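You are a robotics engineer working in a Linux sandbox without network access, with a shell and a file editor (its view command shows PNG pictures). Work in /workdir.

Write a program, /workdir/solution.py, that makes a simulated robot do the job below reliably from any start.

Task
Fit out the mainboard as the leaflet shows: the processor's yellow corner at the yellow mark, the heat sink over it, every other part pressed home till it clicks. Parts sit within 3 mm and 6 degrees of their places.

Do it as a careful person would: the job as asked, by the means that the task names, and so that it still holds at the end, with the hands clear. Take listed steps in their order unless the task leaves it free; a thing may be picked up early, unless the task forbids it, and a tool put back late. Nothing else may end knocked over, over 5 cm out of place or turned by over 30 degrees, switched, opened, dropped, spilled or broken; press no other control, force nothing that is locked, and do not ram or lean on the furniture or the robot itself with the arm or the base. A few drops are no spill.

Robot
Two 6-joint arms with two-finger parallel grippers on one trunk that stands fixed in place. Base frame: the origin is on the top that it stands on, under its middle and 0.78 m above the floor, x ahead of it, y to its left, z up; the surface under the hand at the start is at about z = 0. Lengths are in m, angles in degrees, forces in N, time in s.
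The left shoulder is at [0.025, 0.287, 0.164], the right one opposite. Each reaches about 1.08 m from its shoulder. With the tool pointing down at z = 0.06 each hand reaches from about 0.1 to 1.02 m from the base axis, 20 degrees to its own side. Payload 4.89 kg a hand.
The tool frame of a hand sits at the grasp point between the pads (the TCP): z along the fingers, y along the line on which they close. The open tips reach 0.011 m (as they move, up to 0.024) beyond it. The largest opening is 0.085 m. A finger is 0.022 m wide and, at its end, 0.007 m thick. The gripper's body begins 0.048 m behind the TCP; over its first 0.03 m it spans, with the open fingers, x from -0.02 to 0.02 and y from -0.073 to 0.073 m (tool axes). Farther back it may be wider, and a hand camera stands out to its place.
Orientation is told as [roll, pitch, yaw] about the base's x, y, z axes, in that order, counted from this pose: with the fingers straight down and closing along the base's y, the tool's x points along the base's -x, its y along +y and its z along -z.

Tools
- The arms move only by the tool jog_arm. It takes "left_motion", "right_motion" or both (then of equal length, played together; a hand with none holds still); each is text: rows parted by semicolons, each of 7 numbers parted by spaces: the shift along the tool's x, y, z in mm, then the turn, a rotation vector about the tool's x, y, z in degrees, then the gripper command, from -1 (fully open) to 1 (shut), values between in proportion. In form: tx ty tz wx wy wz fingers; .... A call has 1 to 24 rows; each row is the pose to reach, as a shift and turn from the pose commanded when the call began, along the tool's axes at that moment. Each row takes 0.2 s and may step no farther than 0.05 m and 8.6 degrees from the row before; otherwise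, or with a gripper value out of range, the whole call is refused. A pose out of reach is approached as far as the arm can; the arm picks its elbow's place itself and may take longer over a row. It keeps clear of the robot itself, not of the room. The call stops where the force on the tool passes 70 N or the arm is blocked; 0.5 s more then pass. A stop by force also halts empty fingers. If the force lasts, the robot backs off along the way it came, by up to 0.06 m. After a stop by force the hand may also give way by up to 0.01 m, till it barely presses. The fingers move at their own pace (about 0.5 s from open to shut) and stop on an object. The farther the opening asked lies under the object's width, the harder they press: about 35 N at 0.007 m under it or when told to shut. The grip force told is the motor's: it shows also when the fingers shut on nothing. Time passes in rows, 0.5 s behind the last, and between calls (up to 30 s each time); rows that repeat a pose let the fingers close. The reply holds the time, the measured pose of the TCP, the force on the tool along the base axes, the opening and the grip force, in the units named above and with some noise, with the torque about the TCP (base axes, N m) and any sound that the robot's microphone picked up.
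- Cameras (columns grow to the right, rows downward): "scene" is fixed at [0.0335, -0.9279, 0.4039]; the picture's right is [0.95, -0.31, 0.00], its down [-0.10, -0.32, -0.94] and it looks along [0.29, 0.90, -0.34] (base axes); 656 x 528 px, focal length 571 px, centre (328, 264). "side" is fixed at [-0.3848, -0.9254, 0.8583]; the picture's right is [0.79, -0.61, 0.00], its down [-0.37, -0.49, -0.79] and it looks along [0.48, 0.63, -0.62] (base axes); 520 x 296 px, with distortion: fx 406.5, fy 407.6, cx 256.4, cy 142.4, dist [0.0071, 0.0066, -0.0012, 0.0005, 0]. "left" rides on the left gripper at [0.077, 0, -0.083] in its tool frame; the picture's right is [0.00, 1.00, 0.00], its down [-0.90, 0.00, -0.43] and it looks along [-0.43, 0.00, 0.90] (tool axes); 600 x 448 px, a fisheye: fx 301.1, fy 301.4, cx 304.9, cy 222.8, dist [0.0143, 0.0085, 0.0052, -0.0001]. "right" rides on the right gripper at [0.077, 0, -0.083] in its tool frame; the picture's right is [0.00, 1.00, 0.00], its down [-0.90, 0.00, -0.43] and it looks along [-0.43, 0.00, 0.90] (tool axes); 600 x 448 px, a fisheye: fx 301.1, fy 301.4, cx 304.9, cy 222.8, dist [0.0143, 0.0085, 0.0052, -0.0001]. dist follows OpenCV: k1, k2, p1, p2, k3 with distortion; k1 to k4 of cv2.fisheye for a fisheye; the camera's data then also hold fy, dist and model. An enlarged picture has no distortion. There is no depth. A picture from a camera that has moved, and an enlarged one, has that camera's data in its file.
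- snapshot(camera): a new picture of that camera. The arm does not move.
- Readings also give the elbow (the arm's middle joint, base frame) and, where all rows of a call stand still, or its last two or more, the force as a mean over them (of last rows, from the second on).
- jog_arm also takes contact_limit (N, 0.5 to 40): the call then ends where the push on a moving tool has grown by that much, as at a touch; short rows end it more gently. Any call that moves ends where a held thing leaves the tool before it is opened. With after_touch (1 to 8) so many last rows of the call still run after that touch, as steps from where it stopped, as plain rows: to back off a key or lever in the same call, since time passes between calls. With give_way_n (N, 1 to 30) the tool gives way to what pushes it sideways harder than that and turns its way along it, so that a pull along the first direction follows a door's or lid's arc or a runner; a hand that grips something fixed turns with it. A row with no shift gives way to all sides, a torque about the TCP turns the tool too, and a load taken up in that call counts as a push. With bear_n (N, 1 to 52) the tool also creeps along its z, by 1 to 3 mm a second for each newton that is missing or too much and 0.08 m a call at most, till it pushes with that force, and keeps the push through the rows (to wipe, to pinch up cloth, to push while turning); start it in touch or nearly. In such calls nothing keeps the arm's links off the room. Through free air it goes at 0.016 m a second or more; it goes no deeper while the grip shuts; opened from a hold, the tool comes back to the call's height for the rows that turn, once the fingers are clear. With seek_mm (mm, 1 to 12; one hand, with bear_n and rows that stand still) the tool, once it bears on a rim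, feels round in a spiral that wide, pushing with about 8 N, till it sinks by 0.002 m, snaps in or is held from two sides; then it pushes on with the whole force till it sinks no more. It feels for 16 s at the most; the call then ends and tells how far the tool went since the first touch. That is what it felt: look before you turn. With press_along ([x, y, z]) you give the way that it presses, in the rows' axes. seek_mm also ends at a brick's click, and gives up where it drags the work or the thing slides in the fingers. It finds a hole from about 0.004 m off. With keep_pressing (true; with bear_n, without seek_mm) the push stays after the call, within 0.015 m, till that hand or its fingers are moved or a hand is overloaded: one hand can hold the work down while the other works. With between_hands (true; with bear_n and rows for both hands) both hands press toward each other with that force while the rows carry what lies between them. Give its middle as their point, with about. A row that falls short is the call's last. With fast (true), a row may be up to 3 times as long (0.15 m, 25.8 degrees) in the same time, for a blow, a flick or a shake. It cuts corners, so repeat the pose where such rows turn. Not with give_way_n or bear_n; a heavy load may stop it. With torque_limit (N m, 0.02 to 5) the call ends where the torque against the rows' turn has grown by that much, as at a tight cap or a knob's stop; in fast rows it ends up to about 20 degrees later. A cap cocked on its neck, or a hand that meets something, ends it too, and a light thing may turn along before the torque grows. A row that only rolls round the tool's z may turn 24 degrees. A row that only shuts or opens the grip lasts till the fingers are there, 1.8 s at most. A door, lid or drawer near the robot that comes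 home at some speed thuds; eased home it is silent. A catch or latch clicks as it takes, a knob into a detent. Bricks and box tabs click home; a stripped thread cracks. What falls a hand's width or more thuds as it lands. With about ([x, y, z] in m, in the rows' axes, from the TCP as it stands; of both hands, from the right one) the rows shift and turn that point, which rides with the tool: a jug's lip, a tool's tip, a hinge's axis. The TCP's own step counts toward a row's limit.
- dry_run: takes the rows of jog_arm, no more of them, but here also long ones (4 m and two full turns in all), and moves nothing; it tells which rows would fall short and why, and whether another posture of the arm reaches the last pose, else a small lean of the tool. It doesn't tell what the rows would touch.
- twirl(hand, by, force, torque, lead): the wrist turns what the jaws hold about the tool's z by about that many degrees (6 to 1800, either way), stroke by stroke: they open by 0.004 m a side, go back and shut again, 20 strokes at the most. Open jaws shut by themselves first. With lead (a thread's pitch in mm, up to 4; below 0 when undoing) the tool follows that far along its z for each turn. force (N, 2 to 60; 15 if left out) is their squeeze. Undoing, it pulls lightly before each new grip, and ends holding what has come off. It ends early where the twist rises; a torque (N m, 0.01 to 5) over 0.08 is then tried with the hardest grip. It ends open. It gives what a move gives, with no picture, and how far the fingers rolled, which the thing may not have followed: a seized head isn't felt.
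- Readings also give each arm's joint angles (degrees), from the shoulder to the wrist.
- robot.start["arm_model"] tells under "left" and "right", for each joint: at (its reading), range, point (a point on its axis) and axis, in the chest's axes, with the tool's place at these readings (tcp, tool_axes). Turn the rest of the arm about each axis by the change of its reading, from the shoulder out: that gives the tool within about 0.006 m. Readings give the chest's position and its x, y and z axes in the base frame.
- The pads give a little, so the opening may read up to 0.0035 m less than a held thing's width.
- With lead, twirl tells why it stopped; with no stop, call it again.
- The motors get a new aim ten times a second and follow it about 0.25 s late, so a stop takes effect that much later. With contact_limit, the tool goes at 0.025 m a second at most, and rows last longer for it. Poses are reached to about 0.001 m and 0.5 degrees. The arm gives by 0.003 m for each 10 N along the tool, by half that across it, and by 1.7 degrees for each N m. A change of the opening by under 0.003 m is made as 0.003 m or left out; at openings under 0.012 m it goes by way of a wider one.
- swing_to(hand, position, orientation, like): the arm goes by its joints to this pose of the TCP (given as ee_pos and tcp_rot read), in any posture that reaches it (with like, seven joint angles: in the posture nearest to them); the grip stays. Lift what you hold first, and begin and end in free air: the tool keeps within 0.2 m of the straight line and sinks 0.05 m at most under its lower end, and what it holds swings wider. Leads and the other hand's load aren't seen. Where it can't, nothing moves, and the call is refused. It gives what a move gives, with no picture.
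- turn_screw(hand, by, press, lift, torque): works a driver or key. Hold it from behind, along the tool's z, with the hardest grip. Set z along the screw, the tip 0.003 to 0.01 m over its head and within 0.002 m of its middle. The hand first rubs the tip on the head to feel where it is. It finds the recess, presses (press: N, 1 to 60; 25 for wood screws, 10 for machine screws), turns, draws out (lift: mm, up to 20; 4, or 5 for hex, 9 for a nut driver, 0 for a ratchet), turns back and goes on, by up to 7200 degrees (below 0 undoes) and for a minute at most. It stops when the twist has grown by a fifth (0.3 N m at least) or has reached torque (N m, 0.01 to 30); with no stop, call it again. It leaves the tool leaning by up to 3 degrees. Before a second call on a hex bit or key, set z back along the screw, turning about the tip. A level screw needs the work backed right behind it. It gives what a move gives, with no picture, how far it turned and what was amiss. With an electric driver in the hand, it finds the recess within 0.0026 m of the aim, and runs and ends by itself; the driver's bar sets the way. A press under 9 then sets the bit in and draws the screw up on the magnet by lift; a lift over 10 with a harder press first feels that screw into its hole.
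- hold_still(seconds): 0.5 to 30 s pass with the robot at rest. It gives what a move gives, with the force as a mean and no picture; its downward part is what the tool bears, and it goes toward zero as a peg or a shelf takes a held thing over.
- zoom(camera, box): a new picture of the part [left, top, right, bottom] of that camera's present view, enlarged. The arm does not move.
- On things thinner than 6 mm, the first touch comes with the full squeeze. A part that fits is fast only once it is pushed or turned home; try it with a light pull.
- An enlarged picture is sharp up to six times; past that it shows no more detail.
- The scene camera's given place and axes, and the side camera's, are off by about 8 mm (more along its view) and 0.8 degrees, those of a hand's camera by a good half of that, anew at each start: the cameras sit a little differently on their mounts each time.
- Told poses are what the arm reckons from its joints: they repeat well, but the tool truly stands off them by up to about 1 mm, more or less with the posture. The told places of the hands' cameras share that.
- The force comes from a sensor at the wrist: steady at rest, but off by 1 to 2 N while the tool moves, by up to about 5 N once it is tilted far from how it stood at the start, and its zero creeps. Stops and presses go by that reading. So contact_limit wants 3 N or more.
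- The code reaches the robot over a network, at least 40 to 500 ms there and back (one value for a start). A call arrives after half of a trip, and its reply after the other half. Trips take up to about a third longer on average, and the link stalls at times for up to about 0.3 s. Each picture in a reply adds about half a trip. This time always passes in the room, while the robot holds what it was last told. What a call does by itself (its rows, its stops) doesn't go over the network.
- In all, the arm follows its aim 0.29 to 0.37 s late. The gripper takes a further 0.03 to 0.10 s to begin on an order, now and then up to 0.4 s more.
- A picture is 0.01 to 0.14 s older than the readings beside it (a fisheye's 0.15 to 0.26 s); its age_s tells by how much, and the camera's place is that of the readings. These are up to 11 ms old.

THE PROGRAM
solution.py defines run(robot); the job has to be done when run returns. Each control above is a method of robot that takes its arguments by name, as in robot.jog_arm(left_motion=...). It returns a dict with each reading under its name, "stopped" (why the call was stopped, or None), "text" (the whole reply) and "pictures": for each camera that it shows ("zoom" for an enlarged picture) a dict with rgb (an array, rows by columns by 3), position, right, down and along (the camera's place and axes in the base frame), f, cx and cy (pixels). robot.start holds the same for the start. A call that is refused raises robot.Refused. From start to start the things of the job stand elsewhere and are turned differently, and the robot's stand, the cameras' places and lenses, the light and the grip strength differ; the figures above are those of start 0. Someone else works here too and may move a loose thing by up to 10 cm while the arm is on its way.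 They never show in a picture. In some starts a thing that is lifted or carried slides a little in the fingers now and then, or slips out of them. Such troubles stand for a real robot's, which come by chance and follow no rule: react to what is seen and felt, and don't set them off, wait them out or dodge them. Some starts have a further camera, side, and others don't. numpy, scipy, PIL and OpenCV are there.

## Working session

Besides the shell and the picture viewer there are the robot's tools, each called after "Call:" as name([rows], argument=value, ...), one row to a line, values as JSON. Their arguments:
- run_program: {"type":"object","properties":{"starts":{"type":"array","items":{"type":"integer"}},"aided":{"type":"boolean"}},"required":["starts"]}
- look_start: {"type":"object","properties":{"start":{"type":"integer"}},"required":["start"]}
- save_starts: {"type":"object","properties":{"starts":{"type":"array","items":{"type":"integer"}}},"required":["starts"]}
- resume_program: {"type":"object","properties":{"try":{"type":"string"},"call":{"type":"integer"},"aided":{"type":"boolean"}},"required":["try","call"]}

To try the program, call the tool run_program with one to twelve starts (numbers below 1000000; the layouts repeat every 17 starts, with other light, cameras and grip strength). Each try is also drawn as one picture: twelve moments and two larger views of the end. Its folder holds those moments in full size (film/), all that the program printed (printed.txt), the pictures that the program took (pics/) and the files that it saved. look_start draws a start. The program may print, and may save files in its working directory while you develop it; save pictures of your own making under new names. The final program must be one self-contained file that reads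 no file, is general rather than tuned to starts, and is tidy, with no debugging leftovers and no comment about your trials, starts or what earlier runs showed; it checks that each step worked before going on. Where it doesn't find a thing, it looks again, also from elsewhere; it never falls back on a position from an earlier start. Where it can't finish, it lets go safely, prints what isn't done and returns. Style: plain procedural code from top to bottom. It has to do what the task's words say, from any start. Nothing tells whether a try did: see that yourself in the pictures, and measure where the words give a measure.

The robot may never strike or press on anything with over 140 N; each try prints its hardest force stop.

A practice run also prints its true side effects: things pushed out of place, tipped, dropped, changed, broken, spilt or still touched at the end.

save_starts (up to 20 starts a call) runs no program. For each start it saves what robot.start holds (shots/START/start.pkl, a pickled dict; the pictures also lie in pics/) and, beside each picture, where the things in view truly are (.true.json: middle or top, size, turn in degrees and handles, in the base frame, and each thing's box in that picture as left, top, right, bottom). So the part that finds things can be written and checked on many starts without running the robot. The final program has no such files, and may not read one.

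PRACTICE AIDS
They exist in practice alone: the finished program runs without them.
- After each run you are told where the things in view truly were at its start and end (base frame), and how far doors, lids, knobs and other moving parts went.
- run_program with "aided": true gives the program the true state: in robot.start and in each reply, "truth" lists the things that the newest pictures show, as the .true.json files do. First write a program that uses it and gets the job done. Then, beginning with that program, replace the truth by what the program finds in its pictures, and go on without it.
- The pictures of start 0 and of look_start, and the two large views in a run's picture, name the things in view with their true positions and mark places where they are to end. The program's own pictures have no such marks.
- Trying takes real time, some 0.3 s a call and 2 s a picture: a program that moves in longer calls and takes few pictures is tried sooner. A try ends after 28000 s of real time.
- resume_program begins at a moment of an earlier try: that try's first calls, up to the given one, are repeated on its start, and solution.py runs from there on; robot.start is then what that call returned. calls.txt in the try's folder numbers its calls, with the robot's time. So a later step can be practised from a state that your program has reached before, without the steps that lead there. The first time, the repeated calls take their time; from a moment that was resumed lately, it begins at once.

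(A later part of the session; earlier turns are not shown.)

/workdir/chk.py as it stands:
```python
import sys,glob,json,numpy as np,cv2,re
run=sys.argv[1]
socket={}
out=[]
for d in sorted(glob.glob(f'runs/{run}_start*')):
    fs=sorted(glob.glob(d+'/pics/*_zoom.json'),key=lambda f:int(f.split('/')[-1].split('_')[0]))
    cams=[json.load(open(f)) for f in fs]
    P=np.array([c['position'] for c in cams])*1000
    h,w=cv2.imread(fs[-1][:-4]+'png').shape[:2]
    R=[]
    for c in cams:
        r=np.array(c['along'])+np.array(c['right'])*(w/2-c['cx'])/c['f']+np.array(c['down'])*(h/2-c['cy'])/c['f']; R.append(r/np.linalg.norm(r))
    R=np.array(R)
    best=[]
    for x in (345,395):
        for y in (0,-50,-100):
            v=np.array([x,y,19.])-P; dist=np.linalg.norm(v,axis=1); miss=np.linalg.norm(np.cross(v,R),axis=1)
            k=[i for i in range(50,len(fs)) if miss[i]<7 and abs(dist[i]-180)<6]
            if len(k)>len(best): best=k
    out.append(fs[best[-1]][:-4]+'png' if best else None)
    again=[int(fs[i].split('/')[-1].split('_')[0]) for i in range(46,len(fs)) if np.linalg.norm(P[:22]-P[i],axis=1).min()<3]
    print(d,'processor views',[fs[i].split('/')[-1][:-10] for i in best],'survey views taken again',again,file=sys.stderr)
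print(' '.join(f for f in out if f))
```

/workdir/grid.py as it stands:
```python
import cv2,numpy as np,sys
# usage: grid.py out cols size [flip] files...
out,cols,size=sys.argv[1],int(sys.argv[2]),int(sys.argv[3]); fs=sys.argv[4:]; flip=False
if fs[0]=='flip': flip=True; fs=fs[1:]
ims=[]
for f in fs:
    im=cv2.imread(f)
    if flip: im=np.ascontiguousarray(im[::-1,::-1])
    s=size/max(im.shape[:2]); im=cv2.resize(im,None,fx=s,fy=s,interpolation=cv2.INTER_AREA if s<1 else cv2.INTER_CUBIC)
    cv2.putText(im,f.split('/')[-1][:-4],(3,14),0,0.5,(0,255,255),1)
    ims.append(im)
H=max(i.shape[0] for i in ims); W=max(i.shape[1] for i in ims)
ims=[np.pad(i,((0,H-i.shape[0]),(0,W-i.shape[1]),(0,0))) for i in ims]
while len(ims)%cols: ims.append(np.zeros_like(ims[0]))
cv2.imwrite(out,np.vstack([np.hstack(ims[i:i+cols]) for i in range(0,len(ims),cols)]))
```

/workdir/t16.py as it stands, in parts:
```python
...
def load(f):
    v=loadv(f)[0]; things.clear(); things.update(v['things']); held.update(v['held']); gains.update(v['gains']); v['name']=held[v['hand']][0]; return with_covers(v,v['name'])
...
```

View /workdir/v/proc044.png

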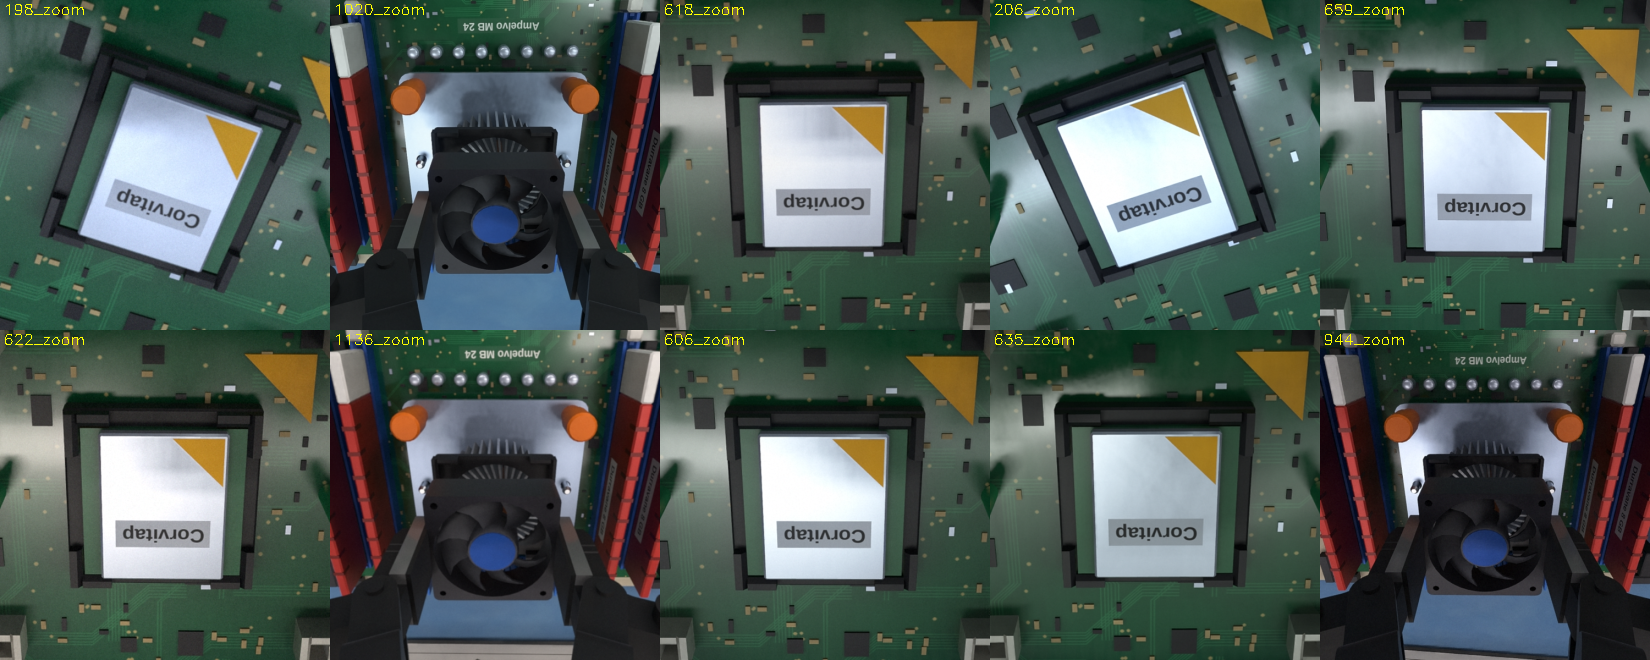

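```bash
cd /workdir && cat > chk2.py <<'EOF'
import sys,glob,json,numpy as np,cv2
run=sys.argv[1]; rows=[]; S=215; N=5
for d in sorted(glob.glob(f'runs/{run}_start*')):
    fs=sorted(glob.glob(d+'/pics/*_zoom.json'),key=lambda f:int(f.split('/')[-1].split('_')[0]))
    P=np.array([json.load(open(f))['position'] for f in fs])*1000
    again=[i for i in range(46,len(fs)) if np.linalg.norm(P[:22]-P[i],axis=1).min()<3]
    firsts=[i for i in again if not any(i-k in again for k in range(1,6))]
    for i in firsts:
        j=i
        while j in again or j+1 in again: j+=1
        row=[]
        for k in [i-5,i-4,i-3,i-2,i-1,j,j+1]:
            im=cv2.imread(fs[k][:-4]+'png'); im=cv2.resize(im,(S,S),interpolation=cv2.INTER_AREA)
            cv2.putText(im,d[-3:]+' '+fs[k].split('/')[-1][:-10]+(' after' if k>=j else ''),(3,14),0,0.5,(0,255,255),1); row.append(im)
        rows.append(np.hstack(row))
for n in range(0,len(rows),7): cv2.imwrite(f'v/ev{run}_{n//7}.png',np.vstack(rows[n:n+7]))
print(len(rows))
EOF
python3 chk2.py 044
```

```text
12
```

View /workdir/v/ev044_0.png

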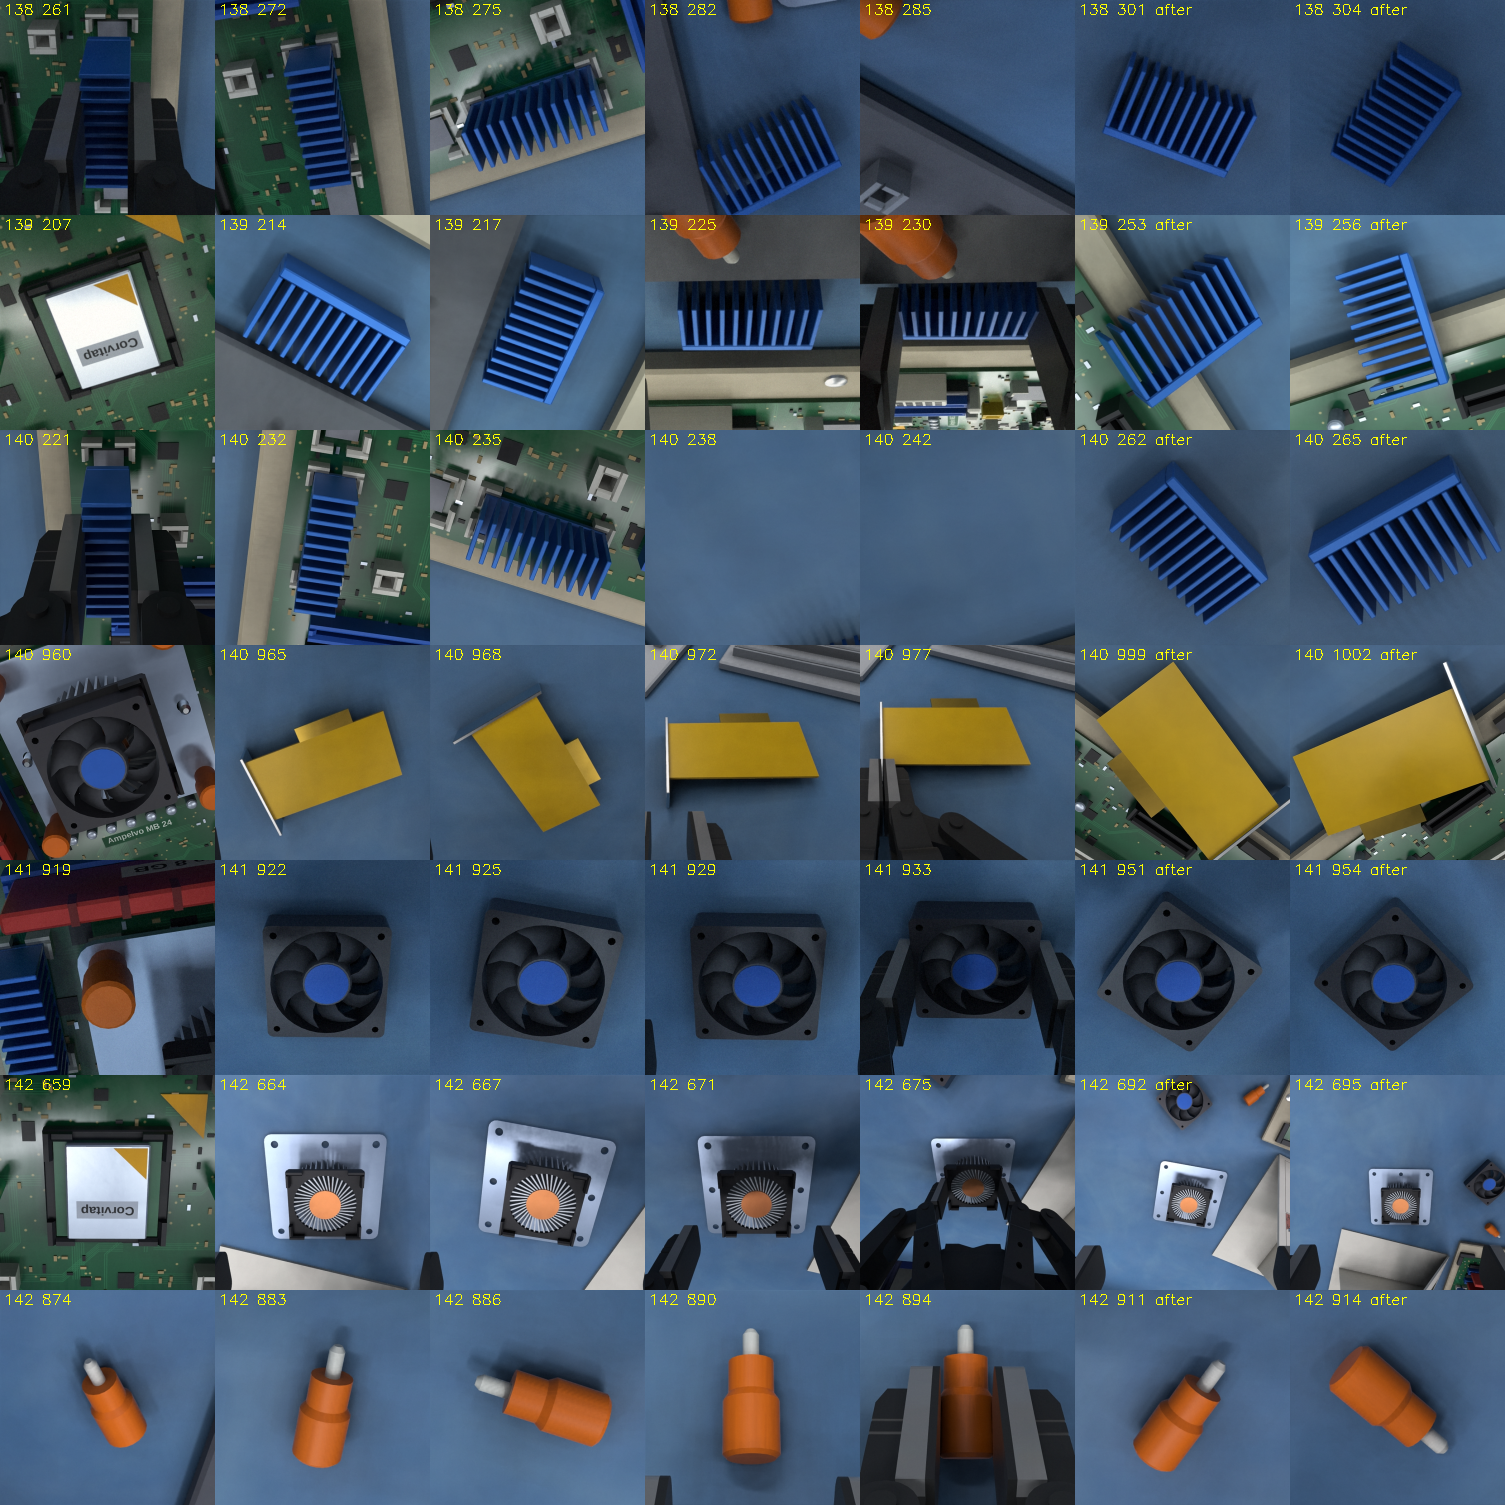

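View /workdir/v/ev044_1.png

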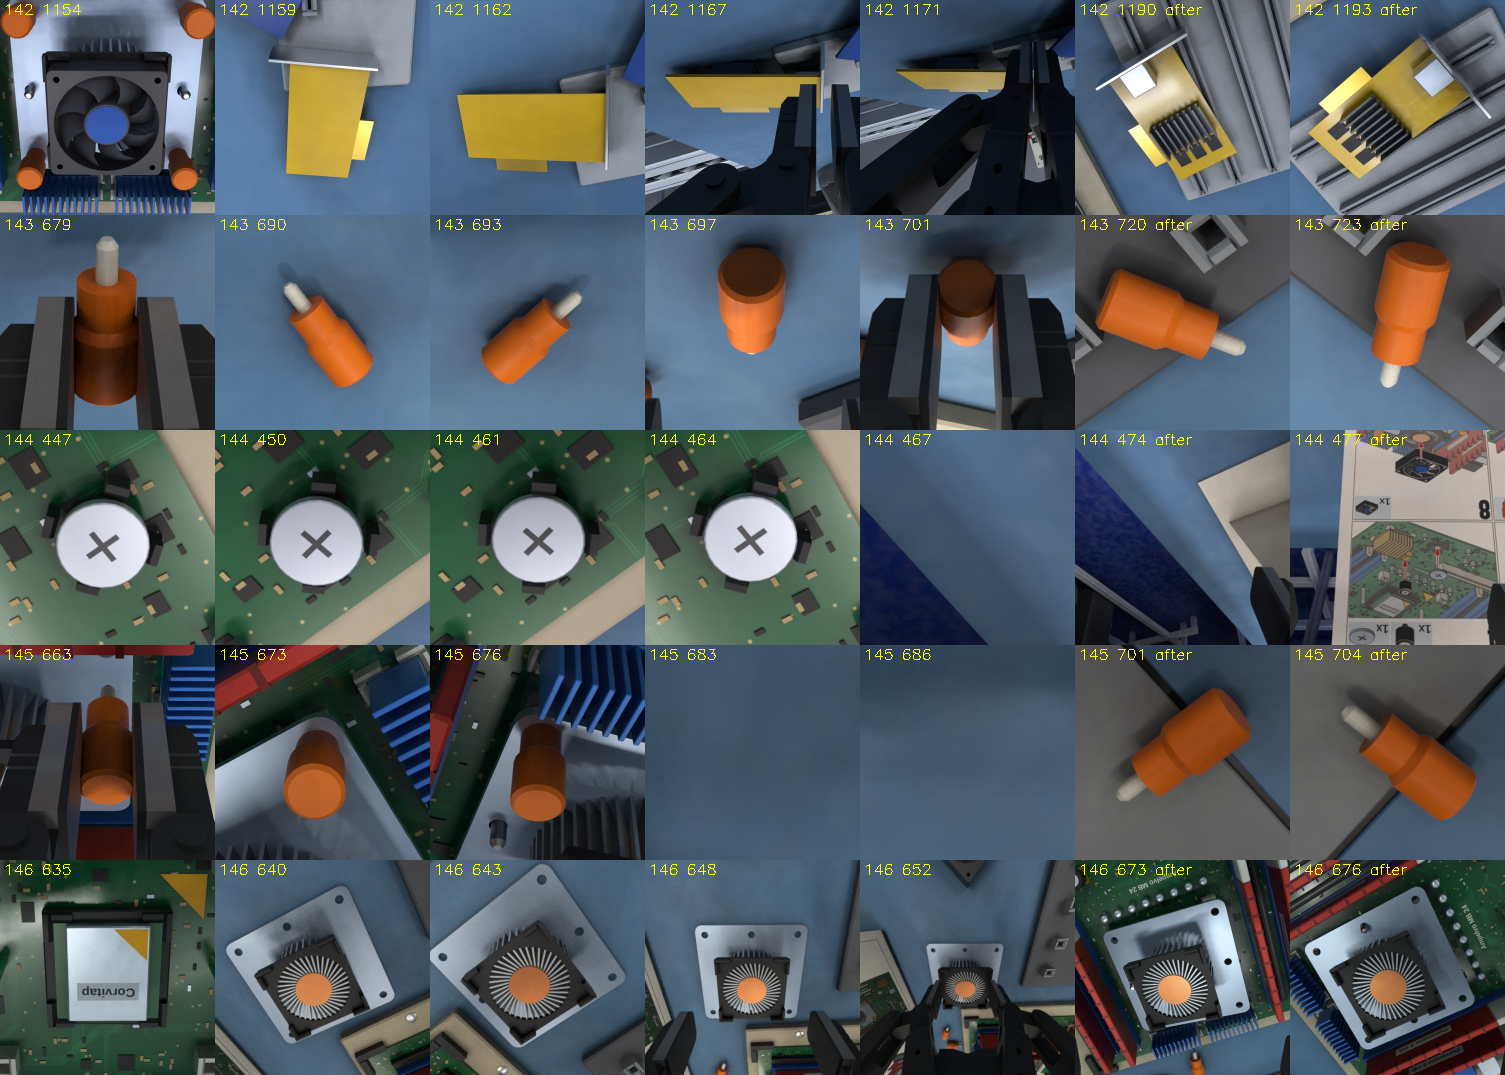

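```bash
cd /workdir
cmp solution.py bak/final_044.py
```

```text
(no output)
```

Call:
run_program(starts=[148,149,150,151,152,153,154,155,156,157])

```text
start 148: the program ran to its end; ended at 1435 s after 1069 calls; force stops 0; side effects: none; picture: runs/045_start148/film.png
truly, at the start (base frame, m): processor middle [0.23, -0.222, 0.017], turned -90.0 degrees; round heat sink middle [0.434, -0.216, 0.018], turned 90.0 degrees; chipset heat sink middle [0.389, -0.464, 0.009], turned -78.0 degrees; regulator heat sink middle [0.292, -0.203, 0.015], turned -120.0 degrees; regulator heat sink middle [0.374, -0.3, 0.011], turned 152.0 degrees; coin cell middle [0.23, -0.28, 0.017], turned -90.0 degrees; beeper middle [0.316, -0.304, 0.015], turned -106.0 degrees; red memory stick middle [0.184, 0.302, 0.026], turned -88.0 degrees; red memory stick middle [0.185, 0.275, 0.026], turned -88.0 degrees; red memory stick middle [0.186, 0.248, 0.026], turned -88.0 degrees; red memory stick middle [0.186, 0.221, 0.026], turned -88.0 degrees; push pin middle [0.379, -0.357, 0.007], turned -85.0 degrees; push pin middle [0.111, 0.005, 0.007], turned -171.0 degrees; push pin middle [0.158, -0.14, 0.007], turned -76.0 degrees; push pin middle [0.322, -0.243, 0.015], turned -60.0 degrees; processor fan middle [0.545, -0.336, 0.008], turned -140.0 degrees
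truly, at the end (base frame, m): processor middle [0.345, 0.0, 0.019], turned -90.0 degrees; round heat sink middle [0.345, 0.001, 0.039], turned 90.0 degrees; chipset heat sink middle [0.23, -0.08, 0.023], turned -90.0 degrees; regulator heat sink middle [0.41, -0.026, 0.026], turned -90.0 degrees; regulator heat sink middle [0.41, 0.026, 0.026], turned -90.0 degrees; coin cell middle [0.216, -0.026, 0.019], turned -94.0 degrees; beeper middle [0.254, -0.046, 0.022], turned 141.0 degrees; red memory stick middle [0.34, 0.088, 0.032], turned -90.0 degrees; red memory stick middle [0.34, -0.088, 0.032], turned -90.0 degrees; red memory stick middle [0.34, -0.065, 0.032], turned -90.0 degrees; red memory stick middle [0.34, 0.066, 0.032], turned -90.0 degrees; push pin middle [0.305, -0.04, 0.032], turned -20.0 degrees; push pin middle [0.385, 0.04, 0.032], turned 114.0 degrees; push pin middle [0.305, 0.04, 0.032], turned 34.0 degrees; push pin middle [0.385, -0.04, 0.032], turned 132.0 degrees; processor fan middle [0.345, 0.001, 0.059], turned -90.0 degrees
All parts are fitted.

start 149: the program ran to its end; ended at 1562 s after 1049 calls; force stops 0; side effects: none; picture: runs/045_start149/film.png
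truly, at the start (base frame, m): processor middle [0.28, -0.272, 0.017], turned -90.0 degrees; round heat sink middle [0.485, -0.295, 0.018], turned -90.0 degrees; chipset heat sink middle [0.132, -0.272, 0.009], turned -67.0 degrees; regulator heat sink middle [0.409, -0.253, 0.013], turned -95.0 degrees; regulator heat sink middle [0.335, -0.406, 0.015], turned 84.0 degrees; coin cell middle [0.28, -0.33, 0.017], turned -90.0 degrees; beeper middle [0.486, -0.501, 0.007], turned 143.0 degrees; red memory stick middle [0.249, 0.262, 0.026], turned -100.0 degrees; red memory stick middle [0.244, 0.236, 0.026], turned -100.0 degrees; red memory stick middle [0.24, 0.209, 0.026], turned -100.0 degrees; red memory stick middle [0.235, 0.182, 0.026], turned -100.0 degrees; push pin middle [0.492, -0.437, 0.007], turned 101.0 degrees; push pin middle [0.251, -0.234, 0.007], turned -92.0 degrees; push pin middle [0.694, -0.347, 0.007], turned 26.0 degrees; push pin middle [0.159, -0.333, 0.007], turned 157.0 degrees; processor fan middle [0.574, -0.355, 0.008], turned 1.0 degrees
truly, at the end (base frame, m): processor middle [0.395, -0.05, 0.019], turned -90.0 degrees; round heat sink middle [0.395, -0.05, 0.039], turned -90.0 degrees; chipset heat sink middle [0.28, -0.13, 0.023], turned -90.0 degrees; regulator heat sink middle [0.46, -0.024, 0.026], turned -90.0 degrees; regulator heat sink middle [0.46, -0.076, 0.026], turned 90.0 degrees; coin cell middle [0.266, -0.076, 0.019], turned 3.0 degrees; beeper middle [0.304, -0.096, 0.022], turned -45.0 degrees; red memory stick middle [0.39, -0.138, 0.032], turned -90.0 degrees; red memory stick middle [0.39, 0.038, 0.032], turned -90.0 degrees; red memory stick middle [0.39, 0.015, 0.032], turned -90.0 degrees; red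 memory stick middle [0.39, -0.116, 0.032], turned -90.0 degrees; push pin middle [0.355, -0.09, 0.032], turned 19.0 degrees; push pin middle [0.435, -0.01, 0.032], turned 132.0 degrees; push pin middle [0.355, -0.01, 0.032], turned 32.0 degrees; push pin middle [0.435, -0.09, 0.032], turned -164.0 degrees; processor fan middle [0.395, -0.05, 0.059], turned 0.0 degrees
All parts are fitted.

start 150: the program ran to its end; ended at 1832 s after 1384 calls; force stops 0; side effects: mb pin3 on the floor; picture: runs/045_start150/film.png
truly, at the start (base frame, m): processor middle [0.28, -0.222, 0.017], turned -90.0 degrees; round heat sink middle [0.49, -0.24, 0.018], turned -73.0 degrees; chipset heat sink middle [0.147, -0.216, 0.009], turned 48.0 degrees; regulator heat sink middle [0.388, -0.164, 0.007], turned -142.0 degrees; regulator heat sink middle [0.321, -0.34, 0.015], turned -179.0 degrees; coin cell middle [0.28, -0.28, 0.017], turned -90.0 degrees; beeper middle [0.243, -0.423, 0.007], turned -148.0 degrees; red memory stick middle [0.308, 0.266, 0.026], turned -87.0 degrees; red memory stick middle [0.309, 0.239, 0.026], turned -87.0 degrees; red memory stick middle [0.31, 0.212, 0.026], turned -87.0 degrees; red memory stick middle [0.311, 0.185, 0.026], turned -87.0 degrees; push pin middle [0.179, -0.011, 0.007], turned -115.0 degrees; push pin middle [0.169, -0.329, 0.007], turned -83.0 degrees; push pin middle [0.186, -0.083, 0.007], turned -82.0 degrees; push pin middle [0.289, -0.162, 0.007], turned -157.0 degrees; processor fan middle [0.446, -0.421, 0.008], turned -173.0 degrees
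truly, at the end (base frame, m): processor middle [0.395, 0.0, 0.019], turned -90.0 degrees; round heat sink middle [0.394, 0.0, 0.039], turned -90.0 degrees; chipset heat sink middle [0.28, -0.08, 0.023], turned 90.0 degrees; regulator heat sink middle [0.46, 0.026, 0.026], turned -90.0 degrees; regulator heat sink middle [0.46, -0.026, 0.026], turned -90.0 degrees; coin cell middle [0.266, -0.026, 0.019], turned -89.0 degrees; beeper middle [0.304, -0.046, 0.022], turned 125.0 degrees; red memory stick middle [0.39, -0.065, 0.032], turned -90.0 degrees; red memory stick middle [0.39, 0.065, 0.032], turned -90.0 degrees; red memory stick middle [0.39, -0.088, 0.032], turned -90.0 degrees; red memory stick middle [0.39, 0.088, 0.032], turned -90.0 degrees; push pin middle [0.355, 0.04, 0.032], turned 139.0 degrees; push pin middle [0.355, -0.04, 0.032], turned -39.0 degrees; push pin middle [0.435, 0.04, 0.032], turned 93.0 degrees; push pin middle [-0.533, -0.379, -0.773], turned 78.0 degrees; processor fan middle [0.446, -0.421, 0.008], turned -173.0 degrees
Not done: push pin, fan, yellow card, blue card

start 151: the program ran to its end; ended at 2014 s after 1545 calls; force stops 0; side effects: none; picture: runs/045_start151/film.png
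truly, at the start (base frame, m): processor middle [0.28, -0.222, 0.017], turned -90.0 degrees; round heat sink middle [0.561, -0.25, 0.018], turned -87.0 degrees; chipset heat sink middle [0.21, -0.405, 0.009], turned -2.0 degrees; regulator heat sink middle [0.331, -0.25, 0.02], turned -90.0 degrees; regulator heat sink middle [0.329, -0.426, 0.007], turned 44.0 degrees; coin cell middle [0.28, -0.28, 0.017], turned -90.0 degrees; beeper middle [0.452, -0.471, 0.007], turned -114.0 degrees; red memory stick middle [0.275, 0.272, 0.026], turned -82.0 degrees; red memory stick middle [0.279, 0.245, 0.026], turned -82.0 degrees; red memory stick middle [0.283, 0.218, 0.026], turned -82.0 degrees; red memory stick middle [0.286, 0.192, 0.026], turned -82.0 degrees; push pin middle [0.171, -0.244, 0.007], turned 34.0 degrees; push pin middle [0.434, -0.355, 0.007], turned -169.0 degrees; push pin middle [0.345, -0.167, 0.007], turned 95.0 degrees; push pin middle [0.452, -0.142, 0.014], turned -85.0 degrees; processor fan middle [0.568, -0.385, 0.008], turned -143.0 degrees
truly, at the end (base frame, m): processor middle [0.395, 0.0, 0.019], turned -90.0 degrees; round heat sink middle [0.395, 0.0, 0.039], turned -90.0 degrees; chipset heat sink middle [0.28, -0.08, 0.023], turned 90.0 degrees; regulator heat sink middle [0.46, 0.026, 0.026], turned -90.0 degrees; regulator heat sink middle [0.46, -0.026, 0.026], turned -90.0 degrees; coin cell middle [0.266, -0.026, 0.019], turned -87.0 degrees; beeper middle [0.304, -0.046, 0.022], turned 13.0 degrees; red memory stick middle [0.39, -0.066, 0.032], turned -90.0 degrees; red memory stick middle [0.39, 0.088, 0.032], turned -90.0 degrees; red memory stick middle [0.39, 0.066, 0.032], turned -90.0 degrees; red memory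 stick middle [0.39, -0.088, 0.032], turned -90.0 degrees; push pin middle [0.355, -0.04, 0.032], turned 149.0 degrees; push pin middle [0.435, -0.04, 0.032], turned -142.0 degrees; push pin middle [0.435, 0.04, 0.032], turned 42.0 degrees; push pin middle [0.355, 0.04, 0.032], turned 92.0 degrees; processor fan middle [0.395, 0.0, 0.059], turned -90.0 degrees
All parts are fitted.

start 152: the program ran to its end; ended at 1746 s after 1301 calls; force stops 0; side effects: none; picture: runs/045_start152/film.png
truly, at the start (base frame, m): processor middle [0.28, -0.222, 0.017], turned -90.0 degrees; round heat sink middle [0.563, -0.316, 0.018], turned 81.0 degrees; chipset heat sink middle [0.296, -0.365, 0.017], turned -172.0 degrees; regulator heat sink middle [0.356, -0.317, 0.015], turned 50.0 degrees; regulator heat sink middle [0.392, -0.411, 0.011], turned 59.0 degrees; coin cell middle [0.28, -0.28, 0.017], turned -90.0 degrees; beeper middle [0.191, -0.359, 0.007], turned 68.0 degrees; red memory stick middle [0.295, 0.281, 0.026], turned -96.0 degrees; red memory stick middle [0.292, 0.254, 0.026], turned -96.0 degrees; red memory stick middle [0.289, 0.227, 0.026], turned -96.0 degrees; red memory stick middle [0.286, 0.2, 0.026], turned -96.0 degrees; push pin middle [0.404, -0.368, 0.015], turned 56.0 degrees; push pin middle [0.127, -0.174, 0.007], turned 107.0 degrees; push pin middle [0.322, -0.155, 0.007], turned 75.0 degrees; push pin middle [0.393, -0.478, 0.007], turned 62.0 degrees; processor fan middle [0.655, -0.423, 0.008], turned 169.0 degrees
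truly, at the end (base frame, m): processor middle [0.395, 0.0, 0.019], turned -90.0 degrees; round heat sink middle [0.395, 0.0, 0.039], turned 90.0 degrees; chipset heat sink middle [0.28, -0.08, 0.023], turned -90.0 degrees; regulator heat sink middle [0.46, -0.026, 0.026], turned -90.0 degrees; regulator heat sink middle [0.46, 0.026, 0.026], turned 90.0 degrees; coin cell middle [0.266, -0.026, 0.019], turned -83.0 degrees; beeper middle [0.304, -0.046, 0.022], turned 115.0 degrees; red memory stick middle [0.39, -0.065, 0.032], turned -90.0 degrees; red memory stick middle [0.39, 0.088, 0.032], turned -90.0 degrees; red memory stick middle [0.39, 0.066, 0.032], turned -90.0 degrees; red memory stick middle [0.39, -0.088, 0.032], turned -90.0 degrees; push pin middle [0.355, -0.04, 0.032], turned -109.0 degrees; push pin middle [0.435, -0.04, 0.032], turned 77.0 degrees; push pin middle [0.435, 0.04, 0.032], turned 107.0 degrees; push pin middle [0.355, 0.04, 0.032], turned 109.0 degrees; processor fan middle [0.395, 0.0, 0.059], turned 180.0 degrees
All parts are fitted.

start 153: the program ran to its end; ended at 1791 s after 1182 calls; force stops 0; side effects: none; picture: runs/045_start153/film.png
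truly, at the start (base frame, m): processor middle [0.288, -0.214, 0.017], turned -89.0 degrees; round heat sink middle [0.526, -0.253, 0.018], turned -93.0 degrees; chipset heat sink middle [0.309, -0.4, 0.013], turned -123.0 degrees; regulator heat sink middle [0.339, -0.17, 0.012], turned 10.0 degrees; regulator heat sink middle [0.335, -0.263, 0.015], turned 88.0 degrees; coin cell middle [0.289, -0.272, 0.017], turned -89.0 degrees; beeper middle [0.634, -0.313, 0.007], turned 167.0 degrees; red memory stick middle [0.233, 0.27, 0.026], turned -76.0 degrees; red memory stick middle [0.24, 0.244, 0.026], turned -76.0 degrees; red memory stick middle [0.246, 0.218, 0.026], turned -76.0 degrees; red memory stick middle [0.253, 0.192, 0.026], turned -76.0 degrees; push pin middle [0.372, -0.452, 0.007], turned -112.0 degrees; push pin middle [0.21, -0.436, 0.007], turned -57.0 degrees; push pin middle [0.509, -0.155, 0.007], turned -125.0 degrees; push pin middle [0.449, -0.172, 0.007], turned 117.0 degrees; processor fan middle [0.491, -0.385, 0.008], turned 95.0 degrees
truly, at the end (base frame, m): processor middle [0.395, 0.0, 0.019], turned -90.0 degrees; round heat sink middle [0.396, -0.001, 0.039], turned -90.0 degrees; chipset heat sink middle [0.28, -0.08, 0.023], turned -90.0 degrees; regulator heat sink middle [0.46, -0.026, 0.026], turned 90.0 degrees; regulator heat sink middle [0.46, 0.026, 0.026], turned 90.0 degrees; coin cell middle [0.266, -0.026, 0.019], turned -88.0 degrees; beeper middle [0.304, -0.046, 0.022], turned -40.0 degrees; red memory stick middle [0.39, -0.066, 0.032], turned -90.0 degrees; red memory stick middle [0.39, 0.065, 0.032], turned -90.0 degrees; red memory stick middle [0.39, 0.087, 0.032], turned -90.0 degrees; red memory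 stick middle [0.39, -0.088, 0.032], turned -90.0 degrees; push pin middle [0.355, 0.04, 0.032], turned -40.0 degrees; push pin middle [0.435, 0.04, 0.032], turned -69.0 degrees; push pin middle [0.355, -0.04, 0.032], turned -44.0 degrees; push pin middle [0.435, -0.04, 0.032], turned 104.0 degrees; processor fan middle [0.396, -0.001, 0.059], turned 180.0 degrees
All parts are fitted.

start 154: the program ran to its end; ended at 1584 s after 1186 calls; force stops 0; side effects: none; picture: runs/045_start154/film.png
truly, at the start (base frame, m): processor middle [0.28, -0.222, 0.017], turned -90.0 degrees; round heat sink middle [0.48, -0.25, 0.018], turned -84.0 degrees; chipset heat sink middle [0.149, -0.237, 0.009], turned 21.0 degrees; regulator heat sink middle [0.378, -0.187, 0.014], turned -28.0 degrees; regulator heat sink middle [0.361, -0.356, 0.015], turned -135.0 degrees; coin cell middle [0.28, -0.28, 0.017], turned -90.0 degrees; beeper middle [0.214, -0.201, 0.007], turned 176.0 degrees; red memory stick middle [0.333, 0.284, 0.026], turned -94.0 degrees; red memory stick middle [0.331, 0.257, 0.026], turned -94.0 degrees; red memory stick middle [0.329, 0.23, 0.026], turned -94.0 degrees; red memory stick middle [0.327, 0.203, 0.026], turned -94.0 degrees; push pin middle [0.53, -0.039, 0.007], turned 118.0 degrees; push pin middle [0.531, 0.076, 0.007], turned -17.0 degrees; push pin middle [0.197, -0.07, 0.007], turned -100.0 degrees; push pin middle [0.374, -0.466, 0.007], turned 137.0 degrees; processor fan middle [0.554, -0.406, 0.008], turned 171.0 degrees
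truly, at the end (base frame, m): processor middle [0.395, 0.0, 0.019], turned -90.0 degrees; round heat sink middle [0.395, 0.0, 0.039], turned -90.0 degrees; chipset heat sink middle [0.28, -0.08, 0.023], turned 90.0 degrees; regulator heat sink middle [0.46, 0.026, 0.026], turned -90.0 degrees; regulator heat sink middle [0.46, -0.026, 0.026], turned -90.0 degrees; coin cell middle [0.266, -0.026, 0.019], turned -6.0 degrees; beeper middle [0.304, -0.046, 0.022], turned 120.0 degrees; red memory stick middle [0.39, -0.088, 0.032], turned -90.0 degrees; red memory stick middle [0.39, 0.066, 0.032], turned -90.0 degrees; red memory stick middle [0.39, 0.088, 0.032], turned -90.0 degrees; red memory stick middle [0.39, -0.066, 0.032], turned -90.0 degrees; push pin middle [0.355, 0.04, 0.032], turned 116.0 degrees; push pin middle [0.435, 0.04, 0.032], turned 77.0 degrees; push pin middle [0.355, -0.04, 0.032], turned -89.0 degrees; push pin middle [0.435, -0.04, 0.032], turned -2.0 degrees; processor fan middle [0.395, 0.0, 0.059], turned -180.0 degrees
All parts are fitted.

start 155: the program ran to its end; ended at 1675 s after 1158 calls; force stops 0; side effects: none; picture: runs/045_start155/film.png
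truly, at the start (base frame, m): processor middle [0.28, -0.222, 0.017], turned -90.0 degrees; round heat sink middle [0.485, -0.245, 0.018], turned -90.0 degrees; chipset heat sink middle [0.28, -0.35, 0.017], turned -90.0 degrees; regulator heat sink middle [0.341, -0.176, 0.012], turned -65.0 degrees; regulator heat sink middle [0.423, -0.326, 0.011], turned -163.0 degrees; coin cell middle [0.28, -0.28, 0.017], turned -90.0 degrees; beeper middle [0.528, -0.127, 0.007], turned 13.0 degrees; red memory stick middle [0.198, 0.268, 0.026], turned -78.0 degrees; red memory stick middle [0.204, 0.242, 0.026], turned -78.0 degrees; red memory stick middle [0.21, 0.215, 0.026], turned -78.0 degrees; red memory stick middle [0.215, 0.189, 0.026], turned -78.0 degrees; push pin middle [0.335, -0.428, 0.007], turned 121.0 degrees; push pin middle [0.43, -0.277, 0.007], turned 177.0 degrees; push pin middle [0.577, -0.356, 0.007], turned 169.0 degrees; push pin middle [0.241, -0.137, 0.017], turned 0.0 degrees; processor fan middle [0.642, -0.23, 0.008], turned 23.0 degrees
truly, at the end (base frame, m): processor middle [0.395, -0.001, 0.019], turned -90.0 degrees; round heat sink middle [0.395, 0.0, 0.039], turned -90.0 degrees; chipset heat sink middle [0.28, -0.08, 0.023], turned -90.0 degrees; regulator heat sink middle [0.46, 0.026, 0.026], turned -90.0 degrees; regulator heat sink middle [0.46, -0.026, 0.026], turned 90.0 degrees; coin cell middle [0.266, -0.026, 0.019], turned -85.0 degrees; beeper middle [0.304, -0.046, 0.022], turned 39.0 degrees; red memory stick middle [0.39, 0.088, 0.032], turned -90.0 degrees; red memory stick middle [0.39, -0.088, 0.032], turned -90.0 degrees; red memory stick middle [0.39, 0.065, 0.032], turned -90.0 degrees; red memory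 stick middle [0.39, -0.066, 0.032], turned -90.0 degrees; push pin middle [0.435, 0.04, 0.032], turned 79.0 degrees; push pin middle [0.355, 0.04, 0.032], turned -88.0 degrees; push pin middle [0.355, -0.04, 0.032], turned 57.0 degrees; push pin middle [0.435, -0.04, 0.032], turned 157.0 degrees; processor fan middle [0.395, 0.0, 0.059], turned 90.0 degrees
All parts are fitted.

start 156: the program ran to its end; ended at 1674 s after 1106 calls; force stops 0; side effects: none; picture: runs/045_start156/film.png
truly, at the start (base frame, m): processor middle [0.28, -0.272, 0.017], turned -90.0 degrees; round heat sink middle [0.504, -0.301, 0.018], turned -54.0 degrees; chipset heat sink middle [0.127, -0.291, 0.009], turned 59.0 degrees; regulator heat sink middle [0.324, -0.223, 0.007], turned -1.0 degrees; regulator heat sink middle [0.331, -0.38, 0.02], turned -90.0 degrees; coin cell middle [0.28, -0.33, 0.017], turned -90.0 degrees; beeper middle [0.167, -0.374, 0.007], turned 23.0 degrees; red memory stick middle [0.233, 0.239, 0.026], turned -78.0 degrees; red memory stick middle [0.239, 0.213, 0.026], turned -78.0 degrees; red memory stick middle [0.244, 0.186, 0.026], turned -78.0 degrees; red memory stick middle [0.249, 0.16, 0.026], turned -78.0 degrees; push pin middle [0.212, -0.287, 0.007], turned 150.0 degrees; push pin middle [0.521, -0.409, 0.007], turned 104.0 degrees; push pin middle [0.445, -0.415, 0.007], turned 47.0 degrees; push pin middle [0.334, -0.275, 0.015], turned 115.0 degrees; processor fan middle [0.396, -0.514, 0.008], turned -127.0 degrees
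truly, at the end (base frame, m): processor middle [0.396, -0.051, 0.019], turned -90.0 degrees; round heat sink middle [0.395, -0.051, 0.039], turned -90.0 degrees; chipset heat sink middle [0.28, -0.13, 0.023], turned 90.0 degrees; regulator heat sink middle [0.46, -0.076, 0.026], turned -90.0 degrees; regulator heat sink middle [0.46, -0.024, 0.026], turned -90.0 degrees; coin cell middle [0.266, -0.076, 0.019], turned -8.0 degrees; beeper middle [0.304, -0.096, 0.022], turned 143.0 degrees; red memory stick middle [0.39, -0.138, 0.032], turned -90.0 degrees; red memory stick middle [0.39, 0.038, 0.032], turned -90.0 degrees; red memory stick middle [0.39, 0.015, 0.032], turned -90.0 degrees; red memory stick middle [0.39, -0.116, 0.032], turned -90.0 degrees; push pin middle [0.355, -0.01, 0.032], turned 120.0 degrees; push pin middle [0.435, -0.09, 0.032], turned 85.0 degrees; push pin middle [0.435, -0.01, 0.032], turned 85.0 degrees; push pin middle [0.355, -0.09, 0.032], turned 69.0 degrees; processor fan middle [0.395, -0.051, 0.059], turned -90.0 degrees
All parts are fitted.

start 157: the program ran to its end; ended at 1641 s after 1061 calls; force stops 0; side effects: none; picture: runs/045_start157/film.png
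truly, at the start (base frame, m): processor middle [0.28, -0.222, 0.017], turned -90.0 degrees; round heat sink middle [0.471, -0.227, 0.018], turned -90.0 degrees; chipset heat sink middle [0.117, -0.258, 0.009], turned 144.0 degrees; regulator heat sink middle [0.185, -0.105, 0.007], turned -10.0 degrees; regulator heat sink middle [0.331, -0.33, 0.02], turned -90.0 degrees; coin cell middle [0.28, -0.28, 0.017], turned -90.0 degrees; beeper middle [0.465, -0.396, 0.007], turned 173.0 degrees; red memory stick middle [0.32, 0.285, 0.026], turned -88.0 degrees; red memory stick middle [0.321, 0.258, 0.026], turned -88.0 degrees; red memory stick middle [0.322, 0.231, 0.026], turned -88.0 degrees; red memory stick middle [0.323, 0.204, 0.026], turned -88.0 degrees; push pin middle [0.099, -0.061, 0.007], turned -3.0 degrees; push pin middle [0.574, -0.401, 0.007], turned -108.0 degrees; push pin middle [0.534, -0.315, 0.007], turned 145.0 degrees; push pin middle [0.513, -0.366, 0.007], turned -27.0 degrees; processor fan middle [0.33, -0.436, 0.008], turned -84.0 degrees
truly, at the end (base frame, m): processor middle [0.395, 0.0, 0.019], turned -90.0 degrees; round heat sink middle [0.395, 0.0, 0.039], turned -90.0 degrees; chipset heat sink middle [0.28, -0.08, 0.023], turned 90.0 degrees; regulator heat sink middle [0.46, -0.026, 0.026], turned -90.0 degrees; regulator heat sink middle [0.46, 0.026, 0.026], turned -90.0 degrees; coin cell middle [0.266, -0.026, 0.019], turned -82.0 degrees; beeper middle [0.304, -0.046, 0.022], turned -46.0 degrees; red memory stick middle [0.39, -0.065, 0.032], turned -90.0 degrees; red memory stick middle [0.39, 0.066, 0.032], turned -90.0 degrees; red memory stick middle [0.39, -0.088, 0.032], turned -90.0 degrees; red memory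 stick middle [0.39, 0.088, 0.032], turned -90.0 degrees; push pin middle [0.355, 0.04, 0.032], turned 0.0 degrees; push pin middle [0.435, 0.04, 0.032], turned -47.0 degrees; push pin middle [0.435, -0.04, 0.032], turned 89.0 degrees; push pin middle [0.355, -0.04, 0.032], turned -20.0 degrees; processor fan middle [0.395, 0.0, 0.059], turned 0.0 degrees
All parts are fitted.
```

```bash
cd /workdir
cat > seq.py <<'EOF'
import sys,glob,json,numpy as np,cv2
d,lo,hi=sys.argv[1],int(sys.argv[2]),int(sys.argv[3]); S=int(sys.argv[4]) if len(sys.argv)>4 else 190; C=1520//S
fs=sorted(glob.glob(f'runs/{d}/pics/*_zoom.json'),key=lambda f:int(f.split('/')[-1].split('_')[0])); ims=[]
for f in fs:
    n=int(f.split('/')[-1].split('_')[0])
    if lo<=n<=hi:
        c=json.load(open(f)); im=cv2.imread(f[:-4]+'png'); h,w=im.shape[:2]
        r=np.array(c['along'])+np.array(c['right'])*(w/2-c['cx'])/c['f']+np.array(c['down'])*(h/2-c['cy'])/c['f']
        p=np.array(c['position'])*1000; t=p+r*(10-p[2])/r[2]
        im=cv2.resize(im,(S,S),interpolation=cv2.INTER_AREA); cv2.putText(im,f'{n} {t[0]:.0f},{t[1]:.0f}',(3,14),0,0.5,(0,255,255),1); ims.append(im)
while len(ims)%C: ims.append(np.zeros_like(ims[0]))
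cv2.imwrite('v/seq.png',np.vstack([np.hstack(ims[i:i+C]) for i in range(0,len(ims),C)])); print(len(ims))
EOF
python3 chk.py 045 >/dev/null; python3 seq.py 045_start150 690 1060 150
```

```text
100runs/045_start148 processor views ['204', '207', '676', '679'] survey views taken again [221, 224, 227, 230]
runs/045_start149 processor views ['202', '205', '633', '636'] survey views taken again []
runs/045_start150 processor views ['266', '707', '710'] survey views taken again [191, 194, 197, 204, 359, 362, 365, 368, 841, 844, 847, 850, 862, 865, 868, 871, 874, 877, 880, 884, 887, 890, 893, 898, 901, 904, 907, 910, 913, 916, 919, 922, 925, 928, 1065, 1068, 1071, 1074, 1086, 1089, 1092, 1096, 1099, 1102, 1105, 1108, 1111, 1114, 1117, 1122, 1125, 1128, 1131, 1134, 1137, 1140, 1143, 1146, 1149, 1152, 1289, 1293, 1296, 1299, 1311, 1314, 1317, 1320, 1323, 1326, 1329, 1332, 1335, 1338, 1341, 1346, 1349, 1352, 1355, 1358, 1361, 1364, 1367, 1370, 1373, 1377]
runs/045_start151 processor views ['194', '197'] survey views taken again [345, 348, 355, 358, 450, 562, 565, 568, 571, 574, 577, 580, 583, 586, 589, 592, 598, 601, 604, 607, 610, 613, 616, 619, 622, 625, 628, 818, 821, 826, 829, 1387, 1390, 1393, 1396]
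runs/045_start152 processor views ['871', '874', '1213'] survey views taken again [449, 461, 464, 467, 471, 474, 477, 480, 483, 486, 489, 492, 498, 502, 505, 508, 511, 514, 517, 520, 523, 526, 529]
runs/045_start153 processor views ['195', '199', '674', '677'] survey views taken again [700, 703, 708, 711, 1143, 1146, 1149, 1154]
runs/045_start154 processor views ['196', '199', '632', '635'] survey views taken again []
runs/045_start155 processor views ['690', '693'] survey views taken again [302, 305, 308, 313, 1155, 1158, 1161, 1164]
runs/045_start156 processor views ['202', '206', '631', '634', '919'] survey views taken again [984, 987, 990, 993, 1022, 1025, 1028, 1031]
runs/045_start157 processor views ['197', '201', '593', '596', '1000'] survey views taken again [787, 790, 793, 796]
```

```bash
cd /workdir && python3 seq.py 045_start150 740 866 170; sed -n 775,810p runs/045_start150/calls.txt | tr '\n' ';'
```

```text
32
775 1079.4 s jog_arm;776 1079.6 s zoom;777 1079.9 s dry_run;778 1085.3 s jog_arm;779 1085.5 s zoom;780 1086.9 s dry_run;781 1092.4 s jog_arm;782 1092.8 s dry_run;783 1098.4 s jog_arm;784 1100.5 s jog_arm;785 1100.7 s zoom;786 1101.1 s dry_run;787 1103.7 s jog_arm;788 1103.9 s zoom;789 1104.3 s dry_run;790 1107.1 s jog_arm;791 1107.3 s zoom;792 1107.7 s dry_run;793 1110.0 s jog_arm;794 1110.1 s zoom;795 1115.8 s dry_run;796 1118.2 s jog_arm;797 1118.4 s zoom;798 1118.7 s dry_run;799 1122.0 s jog_arm;800 1122.1 s zoom;801 1122.4 s dry_run;802 1124.7 s jog_arm;803 1124.9 s zoom;804 1129.3 s dry_run;805 1133.0 s jog_arm;806 1133.2 s zoom;807 1133.6 s dry_run;808 1135.9 s jog_arm;809 1136.1 s zoom;810 1136.5 s dry_run;
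```

View /workdir/v/seq.png

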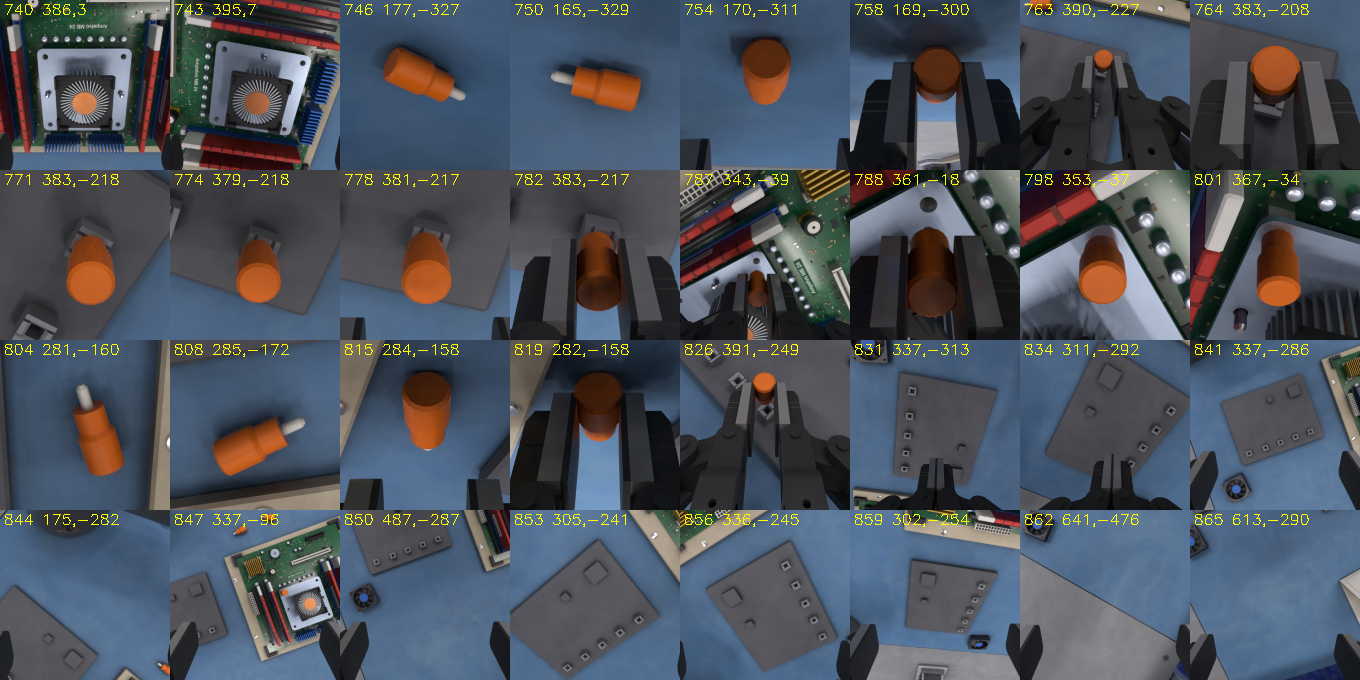

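```bash
cd /workdir && sed -i 's/S=215/S=150/; s/range(0,len(rows),7)/range(0,len(rows),10)/; s/{n\/\/7}/{n\/\/10}/; s/rows\[n:n+7\]/rows[n:n+10]/' chk2.py && python3 chk2.py 045 && fs=""; for s in 148 149 151 152 153 154 155 156 157; do f=$(ls runs/045_start$s/pics/*zoom.png | awk -F/ '{split($NF,a,"_"); print a[1], $0}' | sort -n | tail -1 | cut -d' ' -f2); fs="$fs $f"; done; python3 grid.py v/end045.png 5 300 $fs runs/045_start150/film/11_*.png; ls v/ev045*
```

```text
18
v/ev045_0.png
v/ev045_1.png
```

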